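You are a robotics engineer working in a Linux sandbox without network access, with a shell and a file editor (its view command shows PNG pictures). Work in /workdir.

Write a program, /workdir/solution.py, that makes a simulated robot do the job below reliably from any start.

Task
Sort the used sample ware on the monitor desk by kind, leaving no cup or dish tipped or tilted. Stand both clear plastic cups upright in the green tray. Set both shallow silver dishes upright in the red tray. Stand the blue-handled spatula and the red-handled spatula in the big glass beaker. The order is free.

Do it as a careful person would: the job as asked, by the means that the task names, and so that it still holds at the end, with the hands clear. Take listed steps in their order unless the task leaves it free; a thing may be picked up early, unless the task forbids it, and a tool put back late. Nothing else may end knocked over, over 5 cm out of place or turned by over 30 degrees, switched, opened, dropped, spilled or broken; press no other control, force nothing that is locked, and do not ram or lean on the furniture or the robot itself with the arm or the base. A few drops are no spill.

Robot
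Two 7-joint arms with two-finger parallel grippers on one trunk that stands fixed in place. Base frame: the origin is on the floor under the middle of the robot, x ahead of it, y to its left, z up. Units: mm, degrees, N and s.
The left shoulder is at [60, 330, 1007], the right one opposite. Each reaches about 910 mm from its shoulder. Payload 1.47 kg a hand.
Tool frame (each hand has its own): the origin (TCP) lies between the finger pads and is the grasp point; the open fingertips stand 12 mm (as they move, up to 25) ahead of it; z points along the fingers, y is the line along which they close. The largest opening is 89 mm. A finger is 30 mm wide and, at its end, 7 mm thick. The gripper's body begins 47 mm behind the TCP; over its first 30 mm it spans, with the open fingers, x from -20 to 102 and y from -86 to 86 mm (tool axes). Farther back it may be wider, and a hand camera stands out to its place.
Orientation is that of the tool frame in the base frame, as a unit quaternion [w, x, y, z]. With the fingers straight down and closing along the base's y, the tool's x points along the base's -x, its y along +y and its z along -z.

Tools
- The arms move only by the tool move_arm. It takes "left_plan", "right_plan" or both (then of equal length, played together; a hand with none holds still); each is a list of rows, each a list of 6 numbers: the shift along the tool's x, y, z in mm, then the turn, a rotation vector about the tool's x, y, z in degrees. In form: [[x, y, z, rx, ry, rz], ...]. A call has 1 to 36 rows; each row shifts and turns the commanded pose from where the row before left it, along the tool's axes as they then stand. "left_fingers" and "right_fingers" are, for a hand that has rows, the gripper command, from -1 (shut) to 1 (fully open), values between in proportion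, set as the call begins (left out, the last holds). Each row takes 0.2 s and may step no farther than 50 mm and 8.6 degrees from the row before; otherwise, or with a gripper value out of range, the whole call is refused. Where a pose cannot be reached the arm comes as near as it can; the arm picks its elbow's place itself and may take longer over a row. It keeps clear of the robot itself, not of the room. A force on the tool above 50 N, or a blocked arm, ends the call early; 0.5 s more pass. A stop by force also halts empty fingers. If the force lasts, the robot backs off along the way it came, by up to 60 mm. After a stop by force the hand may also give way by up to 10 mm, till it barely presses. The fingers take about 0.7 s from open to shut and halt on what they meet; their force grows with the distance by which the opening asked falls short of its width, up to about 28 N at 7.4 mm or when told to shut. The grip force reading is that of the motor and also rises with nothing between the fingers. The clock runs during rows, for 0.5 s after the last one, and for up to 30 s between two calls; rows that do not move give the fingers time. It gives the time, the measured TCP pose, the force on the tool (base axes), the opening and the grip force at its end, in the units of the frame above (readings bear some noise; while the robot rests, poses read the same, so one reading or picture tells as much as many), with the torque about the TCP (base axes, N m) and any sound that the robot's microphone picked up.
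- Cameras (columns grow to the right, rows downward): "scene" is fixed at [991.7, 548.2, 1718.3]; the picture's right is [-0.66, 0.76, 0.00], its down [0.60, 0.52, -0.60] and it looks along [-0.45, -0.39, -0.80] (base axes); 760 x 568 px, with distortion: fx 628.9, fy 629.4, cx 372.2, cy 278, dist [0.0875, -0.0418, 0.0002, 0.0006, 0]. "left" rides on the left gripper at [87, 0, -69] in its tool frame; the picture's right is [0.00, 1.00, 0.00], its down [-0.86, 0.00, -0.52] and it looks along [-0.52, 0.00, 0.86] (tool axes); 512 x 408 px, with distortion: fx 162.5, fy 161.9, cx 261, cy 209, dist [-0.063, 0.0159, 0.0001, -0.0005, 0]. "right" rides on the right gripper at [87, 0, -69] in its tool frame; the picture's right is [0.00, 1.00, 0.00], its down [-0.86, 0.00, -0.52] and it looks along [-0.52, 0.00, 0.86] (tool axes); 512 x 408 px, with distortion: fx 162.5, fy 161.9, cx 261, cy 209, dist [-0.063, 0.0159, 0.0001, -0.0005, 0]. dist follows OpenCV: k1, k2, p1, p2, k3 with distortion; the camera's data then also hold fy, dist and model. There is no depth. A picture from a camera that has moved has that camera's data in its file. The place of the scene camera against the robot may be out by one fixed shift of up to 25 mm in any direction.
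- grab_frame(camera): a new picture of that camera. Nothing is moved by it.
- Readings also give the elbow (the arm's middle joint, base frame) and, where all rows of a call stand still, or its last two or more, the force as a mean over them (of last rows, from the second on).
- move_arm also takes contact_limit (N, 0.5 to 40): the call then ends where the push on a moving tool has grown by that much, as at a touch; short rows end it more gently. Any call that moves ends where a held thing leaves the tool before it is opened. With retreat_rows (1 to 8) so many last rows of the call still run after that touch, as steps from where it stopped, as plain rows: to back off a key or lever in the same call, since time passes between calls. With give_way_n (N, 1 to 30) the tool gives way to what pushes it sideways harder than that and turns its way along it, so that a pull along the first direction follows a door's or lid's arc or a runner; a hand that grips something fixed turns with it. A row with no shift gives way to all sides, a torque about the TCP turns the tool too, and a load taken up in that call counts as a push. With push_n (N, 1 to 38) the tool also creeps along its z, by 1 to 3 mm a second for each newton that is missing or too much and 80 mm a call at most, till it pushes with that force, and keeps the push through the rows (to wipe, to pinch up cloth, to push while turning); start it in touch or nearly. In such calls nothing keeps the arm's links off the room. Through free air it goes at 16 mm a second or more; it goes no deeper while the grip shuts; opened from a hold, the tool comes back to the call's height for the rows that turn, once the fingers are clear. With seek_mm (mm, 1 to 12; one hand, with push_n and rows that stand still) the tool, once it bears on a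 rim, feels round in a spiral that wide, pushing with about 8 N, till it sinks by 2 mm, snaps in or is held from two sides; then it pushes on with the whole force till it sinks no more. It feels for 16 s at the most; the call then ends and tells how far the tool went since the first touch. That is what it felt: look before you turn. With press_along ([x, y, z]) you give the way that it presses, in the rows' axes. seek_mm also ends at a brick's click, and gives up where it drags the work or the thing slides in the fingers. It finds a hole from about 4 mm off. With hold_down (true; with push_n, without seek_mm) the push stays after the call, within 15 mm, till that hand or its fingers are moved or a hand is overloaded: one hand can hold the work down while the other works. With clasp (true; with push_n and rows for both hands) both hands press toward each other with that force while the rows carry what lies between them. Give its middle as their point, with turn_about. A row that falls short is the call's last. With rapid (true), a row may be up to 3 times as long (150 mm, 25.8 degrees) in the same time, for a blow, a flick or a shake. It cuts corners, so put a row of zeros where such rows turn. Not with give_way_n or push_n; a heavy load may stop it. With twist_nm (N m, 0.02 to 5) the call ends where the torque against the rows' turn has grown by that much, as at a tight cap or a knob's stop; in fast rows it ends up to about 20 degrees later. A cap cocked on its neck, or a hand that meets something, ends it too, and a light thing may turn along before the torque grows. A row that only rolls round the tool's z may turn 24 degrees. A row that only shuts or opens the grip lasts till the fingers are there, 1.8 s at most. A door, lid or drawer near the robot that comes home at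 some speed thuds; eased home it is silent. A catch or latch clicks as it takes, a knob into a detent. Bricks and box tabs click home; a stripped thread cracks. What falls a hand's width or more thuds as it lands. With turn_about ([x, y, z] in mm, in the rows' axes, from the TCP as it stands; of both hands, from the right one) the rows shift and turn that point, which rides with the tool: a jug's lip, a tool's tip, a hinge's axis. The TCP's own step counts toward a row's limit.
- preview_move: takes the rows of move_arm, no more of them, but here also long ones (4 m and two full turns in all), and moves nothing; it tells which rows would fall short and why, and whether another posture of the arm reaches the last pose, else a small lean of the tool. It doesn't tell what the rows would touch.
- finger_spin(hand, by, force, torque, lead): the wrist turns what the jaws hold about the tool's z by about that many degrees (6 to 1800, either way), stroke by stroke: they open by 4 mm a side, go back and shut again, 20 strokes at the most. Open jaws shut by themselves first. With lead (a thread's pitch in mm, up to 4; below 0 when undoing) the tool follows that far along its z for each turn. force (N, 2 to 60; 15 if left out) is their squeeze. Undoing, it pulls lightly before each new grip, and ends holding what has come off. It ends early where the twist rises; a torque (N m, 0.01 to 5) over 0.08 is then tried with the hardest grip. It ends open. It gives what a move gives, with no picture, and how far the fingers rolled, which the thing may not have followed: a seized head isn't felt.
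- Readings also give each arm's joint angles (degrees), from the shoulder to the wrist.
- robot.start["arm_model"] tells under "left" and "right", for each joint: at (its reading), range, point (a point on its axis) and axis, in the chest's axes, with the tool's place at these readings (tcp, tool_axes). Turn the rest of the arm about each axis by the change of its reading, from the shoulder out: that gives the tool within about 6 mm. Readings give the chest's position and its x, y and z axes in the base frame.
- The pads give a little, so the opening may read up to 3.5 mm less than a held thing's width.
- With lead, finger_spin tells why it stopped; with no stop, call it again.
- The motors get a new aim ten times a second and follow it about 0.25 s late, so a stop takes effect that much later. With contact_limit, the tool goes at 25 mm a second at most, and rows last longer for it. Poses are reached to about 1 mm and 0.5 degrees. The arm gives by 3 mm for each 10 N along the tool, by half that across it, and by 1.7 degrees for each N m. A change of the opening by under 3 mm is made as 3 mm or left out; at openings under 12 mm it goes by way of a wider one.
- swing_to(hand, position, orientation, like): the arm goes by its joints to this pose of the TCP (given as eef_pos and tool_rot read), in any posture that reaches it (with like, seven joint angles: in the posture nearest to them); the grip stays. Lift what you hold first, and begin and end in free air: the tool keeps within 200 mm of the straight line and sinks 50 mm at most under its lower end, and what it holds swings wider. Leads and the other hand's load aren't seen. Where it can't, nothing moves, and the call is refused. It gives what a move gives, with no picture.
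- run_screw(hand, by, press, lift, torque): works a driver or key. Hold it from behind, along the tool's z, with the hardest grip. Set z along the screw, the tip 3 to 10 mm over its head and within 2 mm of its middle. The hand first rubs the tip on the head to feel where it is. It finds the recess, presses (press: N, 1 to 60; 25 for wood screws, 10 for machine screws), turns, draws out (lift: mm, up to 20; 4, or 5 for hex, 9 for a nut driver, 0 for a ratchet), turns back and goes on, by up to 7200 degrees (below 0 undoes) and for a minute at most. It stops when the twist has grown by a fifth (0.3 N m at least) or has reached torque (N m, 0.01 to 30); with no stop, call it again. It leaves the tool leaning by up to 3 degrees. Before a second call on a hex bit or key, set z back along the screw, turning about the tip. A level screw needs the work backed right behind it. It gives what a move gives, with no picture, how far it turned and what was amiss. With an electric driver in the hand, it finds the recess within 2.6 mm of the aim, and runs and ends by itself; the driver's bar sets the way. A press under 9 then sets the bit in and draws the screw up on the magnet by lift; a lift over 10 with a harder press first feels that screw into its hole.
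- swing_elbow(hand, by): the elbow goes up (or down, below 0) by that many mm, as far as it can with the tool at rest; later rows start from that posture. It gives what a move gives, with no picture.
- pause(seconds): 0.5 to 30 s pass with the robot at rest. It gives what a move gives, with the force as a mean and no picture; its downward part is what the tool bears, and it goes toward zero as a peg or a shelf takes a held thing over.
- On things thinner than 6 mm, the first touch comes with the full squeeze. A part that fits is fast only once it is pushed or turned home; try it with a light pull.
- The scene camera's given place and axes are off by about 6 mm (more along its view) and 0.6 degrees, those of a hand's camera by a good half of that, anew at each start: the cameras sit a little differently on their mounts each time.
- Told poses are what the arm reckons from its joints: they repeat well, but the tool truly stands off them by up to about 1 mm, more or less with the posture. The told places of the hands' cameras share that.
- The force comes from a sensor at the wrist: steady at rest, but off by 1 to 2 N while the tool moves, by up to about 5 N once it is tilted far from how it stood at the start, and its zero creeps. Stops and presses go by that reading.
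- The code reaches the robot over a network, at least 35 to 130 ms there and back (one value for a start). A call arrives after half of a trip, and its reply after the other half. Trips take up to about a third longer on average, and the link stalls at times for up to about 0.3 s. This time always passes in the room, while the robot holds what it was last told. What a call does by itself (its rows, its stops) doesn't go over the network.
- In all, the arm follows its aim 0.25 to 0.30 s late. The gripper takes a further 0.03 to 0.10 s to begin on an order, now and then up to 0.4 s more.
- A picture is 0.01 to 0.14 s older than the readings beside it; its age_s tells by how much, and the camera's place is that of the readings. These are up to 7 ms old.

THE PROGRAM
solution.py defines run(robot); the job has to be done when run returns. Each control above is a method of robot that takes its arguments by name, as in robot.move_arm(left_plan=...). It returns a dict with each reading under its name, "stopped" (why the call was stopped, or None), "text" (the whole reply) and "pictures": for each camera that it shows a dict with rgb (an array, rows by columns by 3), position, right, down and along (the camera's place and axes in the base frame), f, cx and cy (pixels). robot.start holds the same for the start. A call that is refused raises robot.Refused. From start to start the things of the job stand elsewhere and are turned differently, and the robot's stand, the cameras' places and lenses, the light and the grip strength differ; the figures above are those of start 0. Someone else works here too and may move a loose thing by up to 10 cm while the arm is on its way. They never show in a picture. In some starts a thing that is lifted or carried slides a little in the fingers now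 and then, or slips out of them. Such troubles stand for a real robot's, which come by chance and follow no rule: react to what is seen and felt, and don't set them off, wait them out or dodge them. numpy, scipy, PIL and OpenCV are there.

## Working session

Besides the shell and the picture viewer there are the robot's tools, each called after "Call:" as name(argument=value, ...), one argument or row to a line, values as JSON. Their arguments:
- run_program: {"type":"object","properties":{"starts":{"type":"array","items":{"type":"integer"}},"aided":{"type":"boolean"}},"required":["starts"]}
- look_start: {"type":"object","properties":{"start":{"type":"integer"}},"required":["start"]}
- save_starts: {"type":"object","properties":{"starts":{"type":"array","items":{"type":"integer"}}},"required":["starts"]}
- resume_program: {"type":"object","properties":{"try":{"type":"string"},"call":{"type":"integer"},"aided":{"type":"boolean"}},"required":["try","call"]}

Start 0 reads:
time_s: 0.0
left_eef_pos: [380.1, 264.3, 1087.6]
left_tool_rot: [-0.001, 0.0, 1.0, -0.001]
left_contact_force: [0.0, 0.0, 0.0]
left_torque: [0.0, 0.0, 0.0]
left_finger_gap: 88.8
left_gripper_force: 0.0
left_joint angles: [50.3, -34.3, -27.5, 123.9, -15.0, 87.4, -152.2]
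left_elbow: [-2.1, 443.1, 1275.0]
right_eef_pos: [381.7, -86.5, 1143.4]
right_tool_rot: [-0.001, 0.0, 1.0, 0.0]
right_contact_force: [0.0, 0.0, 0.0]
right_torque: [0.0, 0.0, 0.0]
right_finger_gap: 88.8
right_gripper_force: 0.1
right_joint angles: [42.9, -12.6, -4.9, 101.2, -1.0, 91.5, -142.0]
right_elbow: [53.0, -342.0, 1304.0]
chest position: [-0.0, -0.1, 1006.9]
chest axes: [[1.0, -0.0002, 0.0], [0.0002, 1.0, 0.0], [0.0, 0.0, 1.0]]
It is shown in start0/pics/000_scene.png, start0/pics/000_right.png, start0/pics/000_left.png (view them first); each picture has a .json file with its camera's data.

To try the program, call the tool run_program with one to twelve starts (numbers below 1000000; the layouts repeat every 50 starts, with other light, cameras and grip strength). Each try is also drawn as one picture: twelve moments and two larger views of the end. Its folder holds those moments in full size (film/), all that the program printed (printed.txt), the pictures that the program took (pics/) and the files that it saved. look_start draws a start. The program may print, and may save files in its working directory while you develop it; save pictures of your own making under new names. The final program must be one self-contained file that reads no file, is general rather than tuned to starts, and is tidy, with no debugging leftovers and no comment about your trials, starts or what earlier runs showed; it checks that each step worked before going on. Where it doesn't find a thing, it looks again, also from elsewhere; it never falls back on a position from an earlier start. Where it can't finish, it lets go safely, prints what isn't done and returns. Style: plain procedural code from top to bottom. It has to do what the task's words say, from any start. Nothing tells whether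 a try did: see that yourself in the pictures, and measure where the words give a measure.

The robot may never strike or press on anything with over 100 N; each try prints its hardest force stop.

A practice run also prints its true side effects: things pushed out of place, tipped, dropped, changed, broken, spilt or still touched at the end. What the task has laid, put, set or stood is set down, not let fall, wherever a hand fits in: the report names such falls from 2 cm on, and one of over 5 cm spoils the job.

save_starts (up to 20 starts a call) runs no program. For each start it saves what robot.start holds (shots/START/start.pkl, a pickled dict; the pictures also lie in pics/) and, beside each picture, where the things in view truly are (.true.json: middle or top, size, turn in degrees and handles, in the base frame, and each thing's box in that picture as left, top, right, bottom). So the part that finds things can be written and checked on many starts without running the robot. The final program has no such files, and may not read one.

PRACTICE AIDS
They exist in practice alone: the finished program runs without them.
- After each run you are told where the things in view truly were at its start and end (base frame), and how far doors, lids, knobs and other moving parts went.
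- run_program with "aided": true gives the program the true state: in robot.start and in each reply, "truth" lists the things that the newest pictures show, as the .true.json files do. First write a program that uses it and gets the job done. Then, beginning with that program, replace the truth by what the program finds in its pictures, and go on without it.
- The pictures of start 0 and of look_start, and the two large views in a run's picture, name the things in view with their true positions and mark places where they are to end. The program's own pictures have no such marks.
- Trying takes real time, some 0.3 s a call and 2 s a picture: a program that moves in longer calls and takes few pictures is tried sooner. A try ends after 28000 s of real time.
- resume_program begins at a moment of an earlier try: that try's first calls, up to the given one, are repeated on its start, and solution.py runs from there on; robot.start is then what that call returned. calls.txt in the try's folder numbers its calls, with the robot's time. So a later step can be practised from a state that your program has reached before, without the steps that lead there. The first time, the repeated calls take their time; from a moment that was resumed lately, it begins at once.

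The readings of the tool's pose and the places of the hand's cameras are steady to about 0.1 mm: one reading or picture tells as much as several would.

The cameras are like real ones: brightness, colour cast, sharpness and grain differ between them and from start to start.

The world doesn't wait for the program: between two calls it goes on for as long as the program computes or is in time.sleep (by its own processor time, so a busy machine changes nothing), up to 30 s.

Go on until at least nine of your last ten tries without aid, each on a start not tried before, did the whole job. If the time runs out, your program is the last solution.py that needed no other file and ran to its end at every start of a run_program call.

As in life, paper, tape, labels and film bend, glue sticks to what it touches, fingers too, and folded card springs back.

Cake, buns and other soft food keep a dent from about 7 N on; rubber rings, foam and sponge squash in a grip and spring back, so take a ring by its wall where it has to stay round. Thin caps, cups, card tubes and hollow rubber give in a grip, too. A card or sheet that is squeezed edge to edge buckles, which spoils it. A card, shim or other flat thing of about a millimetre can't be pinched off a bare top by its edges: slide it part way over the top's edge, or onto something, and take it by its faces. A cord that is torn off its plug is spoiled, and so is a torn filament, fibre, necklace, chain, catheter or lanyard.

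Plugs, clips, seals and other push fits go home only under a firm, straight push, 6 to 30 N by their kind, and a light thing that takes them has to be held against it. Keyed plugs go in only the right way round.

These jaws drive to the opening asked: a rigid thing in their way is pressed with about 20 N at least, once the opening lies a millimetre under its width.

```bash
cd /workdir; ls -laR . | head -50; cat start0/pics/*.json; nproc; free -g; python3 -c "import sys, numpy, scipy, cv2, PIL; print(sys.version, numpy.__version__, scipy.__version__, cv2.__version__, PIL.__version__)"; pip list 2>/dev/null
```

```text
.:
total 16
drwxr-xr-x  4 agent agent 4096 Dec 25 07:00 .
drwxr-xr-x 22 root  root  4096 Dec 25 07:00 ..
drwxr-xr-x  2 agent agent 4096 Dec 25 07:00 pics
drwxr-xr-x  3 agent agent 4096 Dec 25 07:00 start0

./pics:
total 8
drwxr-xr-x 2 agent agent 4096 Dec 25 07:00 .
drwxr-xr-x 4 agent agent 4096 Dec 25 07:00 ..

./start0:
total 12
drwxr-xr-x 3 agent agent 4096 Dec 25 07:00 .
drwxr-xr-x 4 agent agent 4096 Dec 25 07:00 ..
drwxr-xr-x 2 agent agent 4096 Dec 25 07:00 pics

./start0/pics:
total 1188
drwxr-xr-x 2 agent agent   4096 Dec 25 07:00 .
drwxr-xr-x 3 agent agent   4096 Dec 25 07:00 ..
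-rw-r--r-- 1 agent agent    272 Jan  1  1970 000_left.json
-rw-r--r-- 1 agent agent 298194 Jan  1  1970 000_left.png
-rw-r--r-- 1 agent agent    269 Jan  1  1970 000_right.json
-rw-r--r-- 1 agent agent 269540 Jan  1  1970 000_right.png
-rw-r--r-- 1 agent agent    274 Jan  1  1970 000_scene.json
-rw-r--r-- 1 agent agent 625213 Jan  1  1970 000_scene.png
{"position": [292.5, 264.7, 1157.0], "right": [-0.0014, 1.0, -0.0005], "down": [0.8561, 0.0014, 0.5169], "along": [0.5169, 0.0002, -0.8561], "f": 162.5, "cx": 261.0, "cy": 209.0, "fy": 161.9, "dist": [-0.063, 0.0159, 0.0001, -0.0005, 0], "model": "radial", "age_s": 0.031}{"position": [295.4, -87.7, 1213.0], "right": [-0.0007, 1.0, 0.0009], "down": [0.8566, 0.0002, 0.516], "along": [0.516, 0.0011, -0.8566], "f": 162.5, "cx": 261.0, "cy": 209.0, "fy": 161.9, "dist": [-0.063, 0.0159, 0.0001, -0.0005, 0], "model": "radial", "age_s": 0.048}{"position": [991.7, 548.2, 1718.3], "right": [-0.6555, 0.7552, 0.0], "down": [0.6045, 0.5246, -0.5995], "along": [-0.4527, -0.3929, -0.8004], "f": 628.9, "cx": 372.2, "cy": 278.0, "fy": 629.4, "dist": [0.0875, -0.0418, 0.0002, 0.0006, 0], "model": "radial", "age_s": 0.038}2
               total        used        free      shared  buff/cache   available
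Mem:               3           0           3           0           0           3
Swap:              0           0           0
3.13.15 (main, Aug  5 2026, 12:25:43) [GCC 15.3.0] 2.3.5 1.16.1 4.12.0 12.3.0
```

View /workdir/start0/pics/000_scene.png

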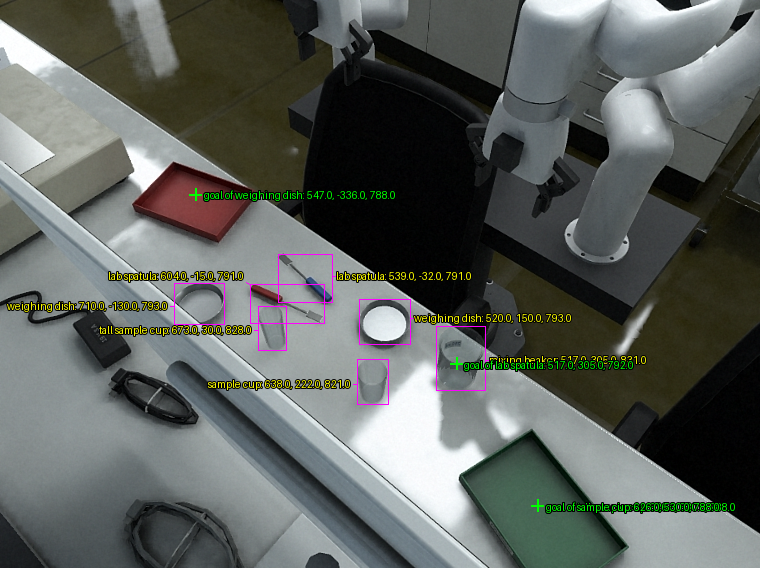

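View /workdir/start0/pics/000_right.png

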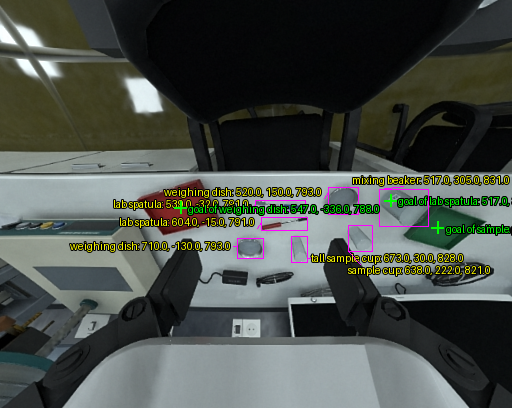

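View /workdir/start0/pics/000_left.png

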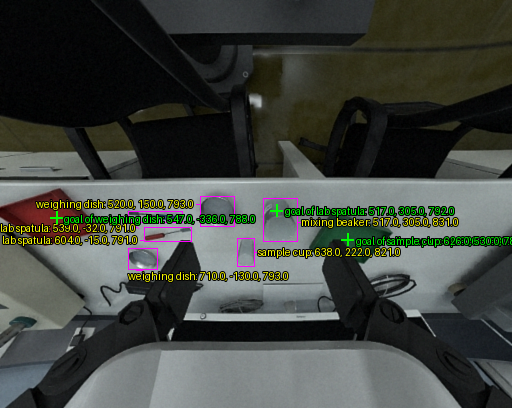

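Call:
save_starts(
  starts=[0,1,2,3,4,5,6,7,8,9,10,11,12,13,14,15,16,17,18,19],
)

```text
shots/0: start.pkl, pics/000_scene.true.json, pics/000_right.true.json, pics/000_left.true.json
shots/1: start.pkl, pics/000_scene.true.json, pics/000_right.true.json, pics/000_left.true.json
shots/2: start.pkl, pics/000_scene.true.json, pics/000_right.true.json, pics/000_left.true.json
shots/3: start.pkl, pics/000_scene.true.json, pics/000_right.true.json, pics/000_left.true.json
shots/4: start.pkl, pics/000_scene.true.json, pics/000_right.true.json, pics/000_left.true.json
shots/5: start.pkl, pics/000_scene.true.json, pics/000_right.true.json, pics/000_left.true.json
shots/6: start.pkl, pics/000_scene.true.json, pics/000_right.true.json, pics/000_left.true.json
shots/7: start.pkl, pics/000_scene.true.json, pics/000_right.true.json, pics/000_left.true.json
shots/8: start.pkl, pics/000_scene.true.json, pics/000_right.true.json, pics/000_left.true.json
shots/9: start.pkl, pics/000_scene.true.json, pics/000_right.true.json, pics/000_left.true.json
shots/10: start.pkl, pics/000_scene.true.json, pics/000_right.true.json, pics/000_left.true.json
shots/11: start.pkl, pics/000_scene.true.json, pics/000_right.true.json, pics/000_left.true.json
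shots/12: start.pkl, pics/000_scene.true.json, pics/000_right.true.json, pics/000_left.true.json
shots/13: start.pkl, pics/000_scene.true.json, pics/000_right.true.json, pics/000_left.true.json
shots/14: start.pkl, pics/000_scene.true.json, pics/000_right.true.json, pics/000_left.true.json
shots/15: start.pkl, pics/000_scene.true.json, pics/000_right.true.json, pics/000_left.true.json
shots/16: start.pkl, pics/000_scene.true.json, pics/000_right.true.json, pics/000_left.true.json
shots/17: start.pkl, pics/000_scene.true.json, pics/000_right.true.json, pics/000_left.true.json
shots/18: start.pkl, pics/000_scene.true.json, pics/000_right.true.json, pics/000_left.true.json
shots/19: start.pkl, pics/000_scene.true.json, pics/000_right.true.json, pics/000_left.true.json
```

```bash
cd /workdir; ls -R shots/0; cat shots/0/pics/000_scene.true.json; echo; python3 -c "
import pickle,pprint
d=pickle.load(open('shots/0/start.pkl','rb'))
for k,v in d.items():
    if k=='pictures':
        for c,p in v.items():
            print(c,{a:(b if a!='rgb' else (b.shape,b.dtype)) for a,b in p.items()})
    else: print(k, ':', pprint.pformat(v,width=200))
"
```

```text
shots/0:
pics
start.pkl

shots/0/pics:
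000_left.json
000_left.png
000_left.true.json
000_right.json
000_right.png
000_right.true.json
000_scene.json
000_scene.png
000_scene.true.json
{"time_s": 0.0, "things": [{"name": "tall sample cup", "centre": [673.0, 30.0, 828.0], "size": [40.0, 38.0, 85.0], "yaw": 77.0, "tilt": 0, "foot_top_z": [785.0, 870.0], "box": [258, 306, 286, 350]}, {"name": "passed tray", "top": [626.0, 530.0, 788.0], "size": [184.0, 124.0], "yaw": 72.0}, {"name": "sample cup", "centre": [638.0, 222.0, 821.0], "size": [48.0, 46.0, 72.0], "yaw": -39.0, "tilt": 0, "foot_top_z": [785.0, 857.0], "box": [357, 359, 388, 404]}, {"name": "weighing dish", "centre": [520.0, 150.0, 793.0], "size": [90.0, 86.0, 15.0], "yaw": -90.0, "tilt": 0, "foot_top_z": [785.0, 800.0], "box": [359, 299, 410, 344]}, {"name": "rejected tray", "top": [547.0, -336.0, 788.0], "size": [184.0, 124.0], "yaw": -74.0}, {"name": "weighing dish", "centre": [710.0, -130.0, 793.0], "size": [90.0, 86.0, 15.0], "yaw": -90.0, "tilt": 0, "foot_top_z": [785.0, 800.0], "box": [174, 283, 224, 324]}, {"name": "lab spatula", "centre": [539.0, -32.0, 791.0], "size": [150.0, 14.0, 12.0], "yaw": -97.0, "tilt": 0, "foot_top_z": [785.0, 797.0], "box": [278, 254, 332, 302]}, {"name": "mixing beaker", "centre": [517.0, 305.0, 831.0], "size": [74.0, 70.0, 92.0], "yaw": -37.0, "tilt": 0, "foot_top_z": [785.0, 877.0], "box": [436, 326, 485, 390]}, {"name": "lab spatula", "centre": [604.0, -15.0, 791.0], "size": [150.0, 14.0, 12.0], "yaw": 103.0, "tilt": 0, "foot_top_z": [785.0, 797.0], "box": [250, 284, 324, 323]}]}
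stopped : None
text : ('time_s: 0.0\n'
 'left_eef_pos: [380.1, 264.3, 1087.6]\n'
 'left_tool_rot: [-0.001, 0.0, 1.0, -0.001]\n'
 'left_contact_force: [0.0, 0.0, 0.0]\n'
 'left_torque: [0.0, 0.0, 0.0]\n'
 'left_finger_gap: 88.8\n'
 'left_gripper_force: 0.0\n'
 'left_joint angles: [50.3, -34.3, -27.5, 123.9, -15.0, 87.4, -152.2]\n'
 'left_elbow: [-2.1, 443.1, 1275.0]\n'
 'right_eef_pos: [381.7, -86.5, 1143.4]\n'
 'right_tool_rot: [-0.001, 0.0, 1.0, 0.0]\n'
 'right_contact_force: [0.0, 0.0, 0.0]\n'
 'right_torque: [0.0, 0.0, 0.0]\n'
 'right_finger_gap: 88.8\n'
 'right_gripper_force: 0.1\n'
 'right_joint angles: [42.9, -12.6, -4.9, 101.2, -1.0, 91.5, -142.0]\n'
 'right_elbow: [53.0, -342.0, 1304.0]\n'
 'chest position: [-0.0, -0.1, 1006.9]\n'
 'chest axes: [[1.0, -0.0002, 0.0], [0.0002, 1.0, 0.0], [0.0, 0.0, 1.0]]')
time_s : 0.0
left_eef_pos : [380.1, 264.3, 1087.6]
left_tool_rot : [-0.001, 0.0, 1.0, -0.001]
left_contact_force : [0.0, 0.0, 0.0]
left_torque : [0.0, 0.0, 0.0]
left_finger_gap : 88.8
left_gripper_force : 0.0
left_joint angles : [50.3, -34.3, -27.5, 123.9, -15.0, 87.4, -152.2]
left_elbow : [-2.1, 443.1, 1275.0]
right_eef_pos : [381.7, -86.5, 1143.4]
right_tool_rot : [-0.001, 0.0, 1.0, 0.0]
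right_contact_force : [0.0, 0.0, 0.0]
right_torque : [0.0, 0.0, 0.0]
right_finger_gap : 88.8
right_gripper_force : 0.1
right_joint angles : [42.9, -12.6, -4.9, 101.2, -1.0, 91.5, -142.0]
right_elbow : [53.0, -342.0, 1304.0]
chest position : [-0.0, -0.1, 1006.9]
chest axes : [[1.0, -0.0002, 0.0], [0.0002, 1.0, 0.0], [0.0, 0.0, 1.0]]
scene {'position': array([ 991.7,  548.2, 1718.3]), 'right': array([-0.6555,  0.7552,  0.    ]), 'down': array([ 0.6045,  0.5246, -0.5995]), 'along': array([-0.4527, -0.3929, -0.8004]), 'f': 628.9, 'cx': 372.2, 'cy': 278.0, 'fy': 629.4, 'dist': array([ 0.0875, -0.0418,  0.0002,  0.0006,  0.    ]), 'model': 'radial', 'age_s': 0.038, 'rgb': ((568, 760, 3), dtype('uint8'))}
right {'position': array([ 295.4,  -87.7, 1213. ]), 'right': array([-7.e-04,  1.e+00,  9.e-04]), 'down': array([8.566e-01, 2.000e-04, 5.160e-01]), 'along': array([ 0.516 ,  0.0011, -0.8566]), 'f': 162.5, 'cx': 261.0, 'cy': 209.0, 'fy': 161.9, 'dist': array([-0.063 ,  0.0159,  0.0001, -0.0005,  0.    ]), 'model': 'radial', 'age_s': 0.048, 'rgb': ((408, 512, 3), dtype('uint8'))}
left {'position': array([ 292.5,  264.7, 1157. ]), 'right': array([-1.4e-03,  1.0e+00, -5.0e-04]), 'down': array([0.8561, 0.0014, 0.5169]), 'along': array([ 5.169e-01,  2.000e-04, -8.561e-01]), 'f': 162.5, 'cx': 261.0, 'cy': 209.0, 'fy': 161.9, 'dist': array([-0.063 ,  0.0159,  0.0001, -0.0005,  0.    ]), 'model': 'radial', 'age_s': 0.031, 'rgb': ((408, 512, 3), dtype('uint8'))}
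arm_model : {'left': {'at': [50.33, -34.34, -27.52, 123.88, -15.01, 87.43, -152.22],
          'axis': [[0.0, 0.0, -1.0], [0.7697, 0.6384, 0.0], [0.3601, -0.4341, -0.8258], [0.439, 0.8599, -0.2606], [-0.8842, 0.465, 0.045], [0.4654, 0.8851, -0.002], [0.0011, 0.0016, 1.0]],
          'point': [[60.0, 330.0, 0.0], [60.0, 330.0, 0.0], [-45.5, 457.2, 241.9], [-2.3, 443.1, 268.2], [312.9, 300.2, 327.5], [312.9, 300.2, 327.5], [380.1, 264.6, 230.5]],
          'range': [[-175.0, 175.0], [-116.0, 118.0], [-175.0, 175.0], [-3.0, 181.0], [-175.0, 175.0], [-95.0, 178.0], [-175.0, 175.0]],
          'slides': [False, False, False, False, False, False, False],
          'tcp': [379.9, 264.4, 80.7],
          'tool_axes': [[-1.0, -0.0008, 0.0011], [-0.0008, 1.0, -0.0016], [-0.0011, -0.0016, -1.0]]},
 'right': {'at': [42.86, -12.63, -4.89, 101.16, -1.0, 91.53, -141.96],
           'axis': [[0.0, 0.0, 1.0], [-0.6802, 0.733, 0.0], [-0.1602, -0.1487, 0.9758], [-0.6168, 0.7869, 0.0186], [0.7871, 0.6164, 0.0249], [-0.6166, 0.7873, 0.0012], [-0.0022, -0.0002, -1.0]],
           'point': [[60.0, -330.0, 0.0], [60.0, -330.0, 0.0], [13.1, -373.6, 285.9], [53.5, -342.1, 297.3], [322.5, -133.3, 383.3], [322.5, -133.3, 383.3], [382.1, -86.5, 286.2]],
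           'range': [[-175.0, 175.0], [-116.0, 118.0], [-175.0, 175.0], [-3.0, 181.0], [-175.0, 175.0], [-95.0, 178.0], [-175.0, 175.0]],
           'slides': [False, False, False, False, False, False, False],
           'tcp': [381.7, -86.5, 136.4],
           'tool_axes': [[-1.0, -0.0004, 0.0022], [-0.0004, 1.0, -0.0002], [-0.0022, -0.0002, -1.0]]}}
```

Call:
save_starts(
  starts=[20,21,22,23,24,25,26,27,28,29],
)

```text
shots/20: start.pkl, pics/000_scene.true.json, pics/000_right.true.json, pics/000_left.true.json
shots/21: start.pkl, pics/000_scene.true.json, pics/000_right.true.json, pics/000_left.true.json
shots/22: start.pkl, pics/000_scene.true.json, pics/000_right.true.json, pics/000_left.true.json
shots/23: start.pkl, pics/000_scene.true.json, pics/000_right.true.json, pics/000_left.true.json
shots/24: start.pkl, pics/000_scene.true.json, pics/000_right.true.json, pics/000_left.true.json
shots/25: start.pkl, pics/000_scene.true.json, pics/000_right.true.json, pics/000_left.true.json
shots/26: start.pkl, pics/000_scene.true.json, pics/000_right.true.json, pics/000_left.true.json
shots/27: start.pkl, pics/000_scene.true.json, pics/000_right.true.json, pics/000_left.true.json
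shots/28: start.pkl, pics/000_scene.true.json, pics/000_right.true.json, pics/000_left.true.json
shots/29: start.pkl, pics/000_scene.true.json, pics/000_right.true.json, pics/000_left.true.json
```

```bash
cd /workdir; mkdir -p dev; cat > dev/mont.py <<'E'
import sys,cv2,numpy as np
def mont(files,out,cols,scale=1.0,labels=None):
    ims=[cv2.imread(f) if isinstance(f,str) else f for f in files]
    ims=[cv2.resize(i,None,fx=scale,fy=scale,interpolation=cv2.INTER_AREA if scale<1 else cv2.INTER_CUBIC) for i in ims]
    h=max(i.shape[0] for i in ims);w=max(i.shape[1] for i in ims)
    rows=(len(ims)+cols-1)//cols
    M=np.zeros((rows*h,cols*w,3),np.uint8)
    for k,i in enumerate(ims):
        r,c=divmod(k,cols);M[r*h:r*h+i.shape[0],c*w:c*w+i.shape[1]]=i
        if labels: cv2.putText(M,str(labels[k]),(c*w+5,r*h+18),0,0.6,(0,255,255),2)
    cv2.imwrite(out,M)
if __name__=='__main__':
    mont(sys.argv[4:],sys.argv[1],int(sys.argv[2]),float(sys.argv[3]))
E
python3 - <<'E'
import sys; sys.path.insert(0,'dev')
from mont import mont
mont([f'shots/{s}/pics/000_scene.png' for s in range(6)],'dev/m0.png',3,0.85,list(range(6)))
mont([f'shots/{s}/pics/000_scene.png' for s in range(6,18)],'dev/m1.png',4,0.65,list(range(6,18)))
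import json,pickle
for s in range(20):
    d=pickle.load(open(f'shots/{s}/start.pkl','rb'))
    T={}
    for c in ['scene','left','right']:
        for t in json.load(open(f'shots/{s}/pics/000_{c}.true.json'))['things']:
            p=tuple(t.get('centre',t.get('top')))
            T[(t['name'],p)]=t
    print(s,d['left_eef_pos'],d['right_eef_pos'],d['pictures']['scene']['position'],d['pictures']['scene']['f'],d['pictures']['left']['f'],d['chest position'])
    print('   ','; '.join(f"{k[0]} {[int(x) for x in k[1]]} {[int(x) for x in t['size']]} {int(t['yaw'])} {t.get('tilt','')}" for k,t in sorted(T.items())))
E
```

```text
0 [380.1, 264.3, 1087.6] [381.7, -86.5, 1143.4] [ 991.7  548.2 1718.3] 628.9 162.5 [-0.0, -0.1, 1006.9]
    lab spatula [539, -32, 791] [150, 14, 12] -97 0; lab spatula [604, -15, 791] [150, 14, 12] 103 0; mixing beaker [517, 305, 831] [74, 70, 92] -37 0; passed tray [626, 530, 788] [184, 124] 72 ; rejected tray [547, -336, 788] [184, 124] -74 ; sample cup [638, 222, 821] [48, 46, 72] -39 0; tall sample cup [673, 30, 828] [40, 38, 85] 77 0; weighing dish [520, 150, 793] [90, 86, 15] -90 0; weighing dish [710, -130, 793] [90, 86, 15] -90 0
1 [352.5, 171.6, 1123.5] [358.2, -158.0, 1163.9] [ 942.2 -491.8 1705.5] 540.7 162.5 [0.0, -0.2, 1006.8]
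    lab spatula [504, -105, 791] [150, 14, 12] 148 0; lab spatula [516, -220, 791] [150, 14, 12] -28 0; mixing beaker [748, 10, 831] [74, 70, 92] 156 0; passed tray [678, 356, 788] [184, 124] -133 ; rejected tray [526, -411, 788] [184, 124] -47 ; sample cup [614, 43, 821] [48, 46, 72] 3 0; tall sample cup [607, -31, 828] [40, 38, 85] -85 0; weighing dish [520, 50, 793] [90, 86, 15] -90 0; weighing dish [710, -230, 793] [90, 86, 15] -90 0
2 [321.4, 223.4, 1153.4] [386.0, -68.5, 1127.9] [ 447.8 -781.5 1434.7] 572.4 162.5 [-0.1, -0.0, 1007.0]
    lab spatula [530, 30, 791] [150, 14, 12] -90 0; lab spatula [637, -29, 791] [150, 14, 12] -164 0; mixing beaker [767, 45, 831] [74, 70, 92] -87 0; passed tray [634, 415, 788] [184, 124] -179 ; rejected tray [500, -356, 788] [184, 124] -85 ; sample cup [612, 202, 821] [48, 46, 72] 152 0; tall sample cup [592, 47, 828] [40, 38, 85] 70 0; weighing dish [481, 190, 793] [90, 86, 15] 176 0; weighing dish [710, -130, 793] [90, 86, 15] -90 0
3 [339.7, 195.0, 1177.0] [377.9, -101.5, 1108.2] [ 776.  -646.3 1512.1] 626.8 162.5 [-0.1, -0.0, 1007.0]
    lab spatula [568, -78, 791] [150, 14, 12] -178 0; lab spatula [587, 86, 791] [150, 14, 12] 104 0; mixing beaker [756, 187, 831] [74, 70, 92] 96 0; passed tray [620, 504, 788] [184, 124] -15 ; rejected tray [517, -292, 788] [184, 124] -95 ; rejected tray [517, -292, 796] [200, 140, 22] -95 0; sample cup [662, 225, 821] [48, 46, 72] -132 0; tall sample cup [674, 53, 828] [40, 38, 85] -166 0; weighing dish [501, 177, 793] [90, 86, 15] 5 0; weighing dish [710, -130, 793] [90, 86, 15] -90 0
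4 [364.3, 143.0, 1165.7] [370.5, -127.0, 1131.2] [ 767.   551.3 1792.3] 596.9 162.5 [-0.0, 0.1, 1006.9]
    lab spatula [518, -54, 791] [150, 14, 12] -26 0; lab spatula [530, -150, 791] [150, 14, 12] 0 0; mixing beaker [740, 233, 831] [74, 70, 92] 134 0; passed tray [588, 415, 788] [184, 124] 147 ; rejected tray [653, -399, 788] [184, 124] -162 ; sample cup [629, 87, 821] [48, 46, 72] -154 0; tall sample cup [626, -75, 828] [40, 38, 85] 173 0; weighing dish [526, 62, 793] [90, 86, 15] -2 0; weighing dish [710, -230, 793] [90, 86, 15] -90 0
5 [381.8, 261.6, 1137.4] [384.3, -74.4, 1129.5] [ 530.   858.8 1517.5] 543.1 162.5 [0.1, 0.1, 1007.1]
    lab spatula [524, -129, 791] [150, 14, 12] 39 0; lab spatula [528, 5, 791] [150, 14, 12] 52 0; mixing beaker [777, 381, 831] [74, 70, 92] -98 0; passed tray [581, 458, 788] [184, 124] -139 ; passed tray [581, 458, 796] [200, 140, 22] -139 0; rejected tray [585, -369, 788] [184, 124] -179 ; sample cup [674, 176, 821] [48, 46, 72] 1 0; tall sample cup [636, 43, 828] [40, 38, 85] 23 0; weighing dish [525, 211, 793] [90, 86, 15] 90 0; weighing dish [710, -130, 793] [90, 86, 15] -90 0
6 [346.8, 182.0, 1174.2] [383.1, -81.6, 1110.7] [ 502.8  832.1 1456.5] 596.1 162.5 [-0.1, 0.0, 1006.9]
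    lab spatula [529, 50, 791] [150, 14, 12] -165 0; lab spatula [539, -119, 791] [150, 14, 12] 157 0; mixing beaker [743, 380, 831] [74, 70, 92] -18 0; passed tray [529, 380, 788] [184, 124] 98 ; rejected tray [598, -367, 788] [184, 124] -75 ; sample cup [673, 76, 821] [48, 46, 72] -62 0; tall sample cup [554, -36, 828] [40, 38, 85] 18 0; weighing dish [520, 150, 793] [90, 86, 15] -90 0; weighing dish [710, -130, 793] [90, 86, 15] -90 0
7 [333.2, 205.8, 1129.7] [392.0, -553.4, 1092.2] [1013.9 -557.7 1591.5] 560.0 162.5 [-0.1, -0.0, 1007.1]Traceback (most recent call last):
  File "<stdin>", line 14, in <module>
  File "<stdin>", line 14, in <genexpr>
KeyError: 'size'
```

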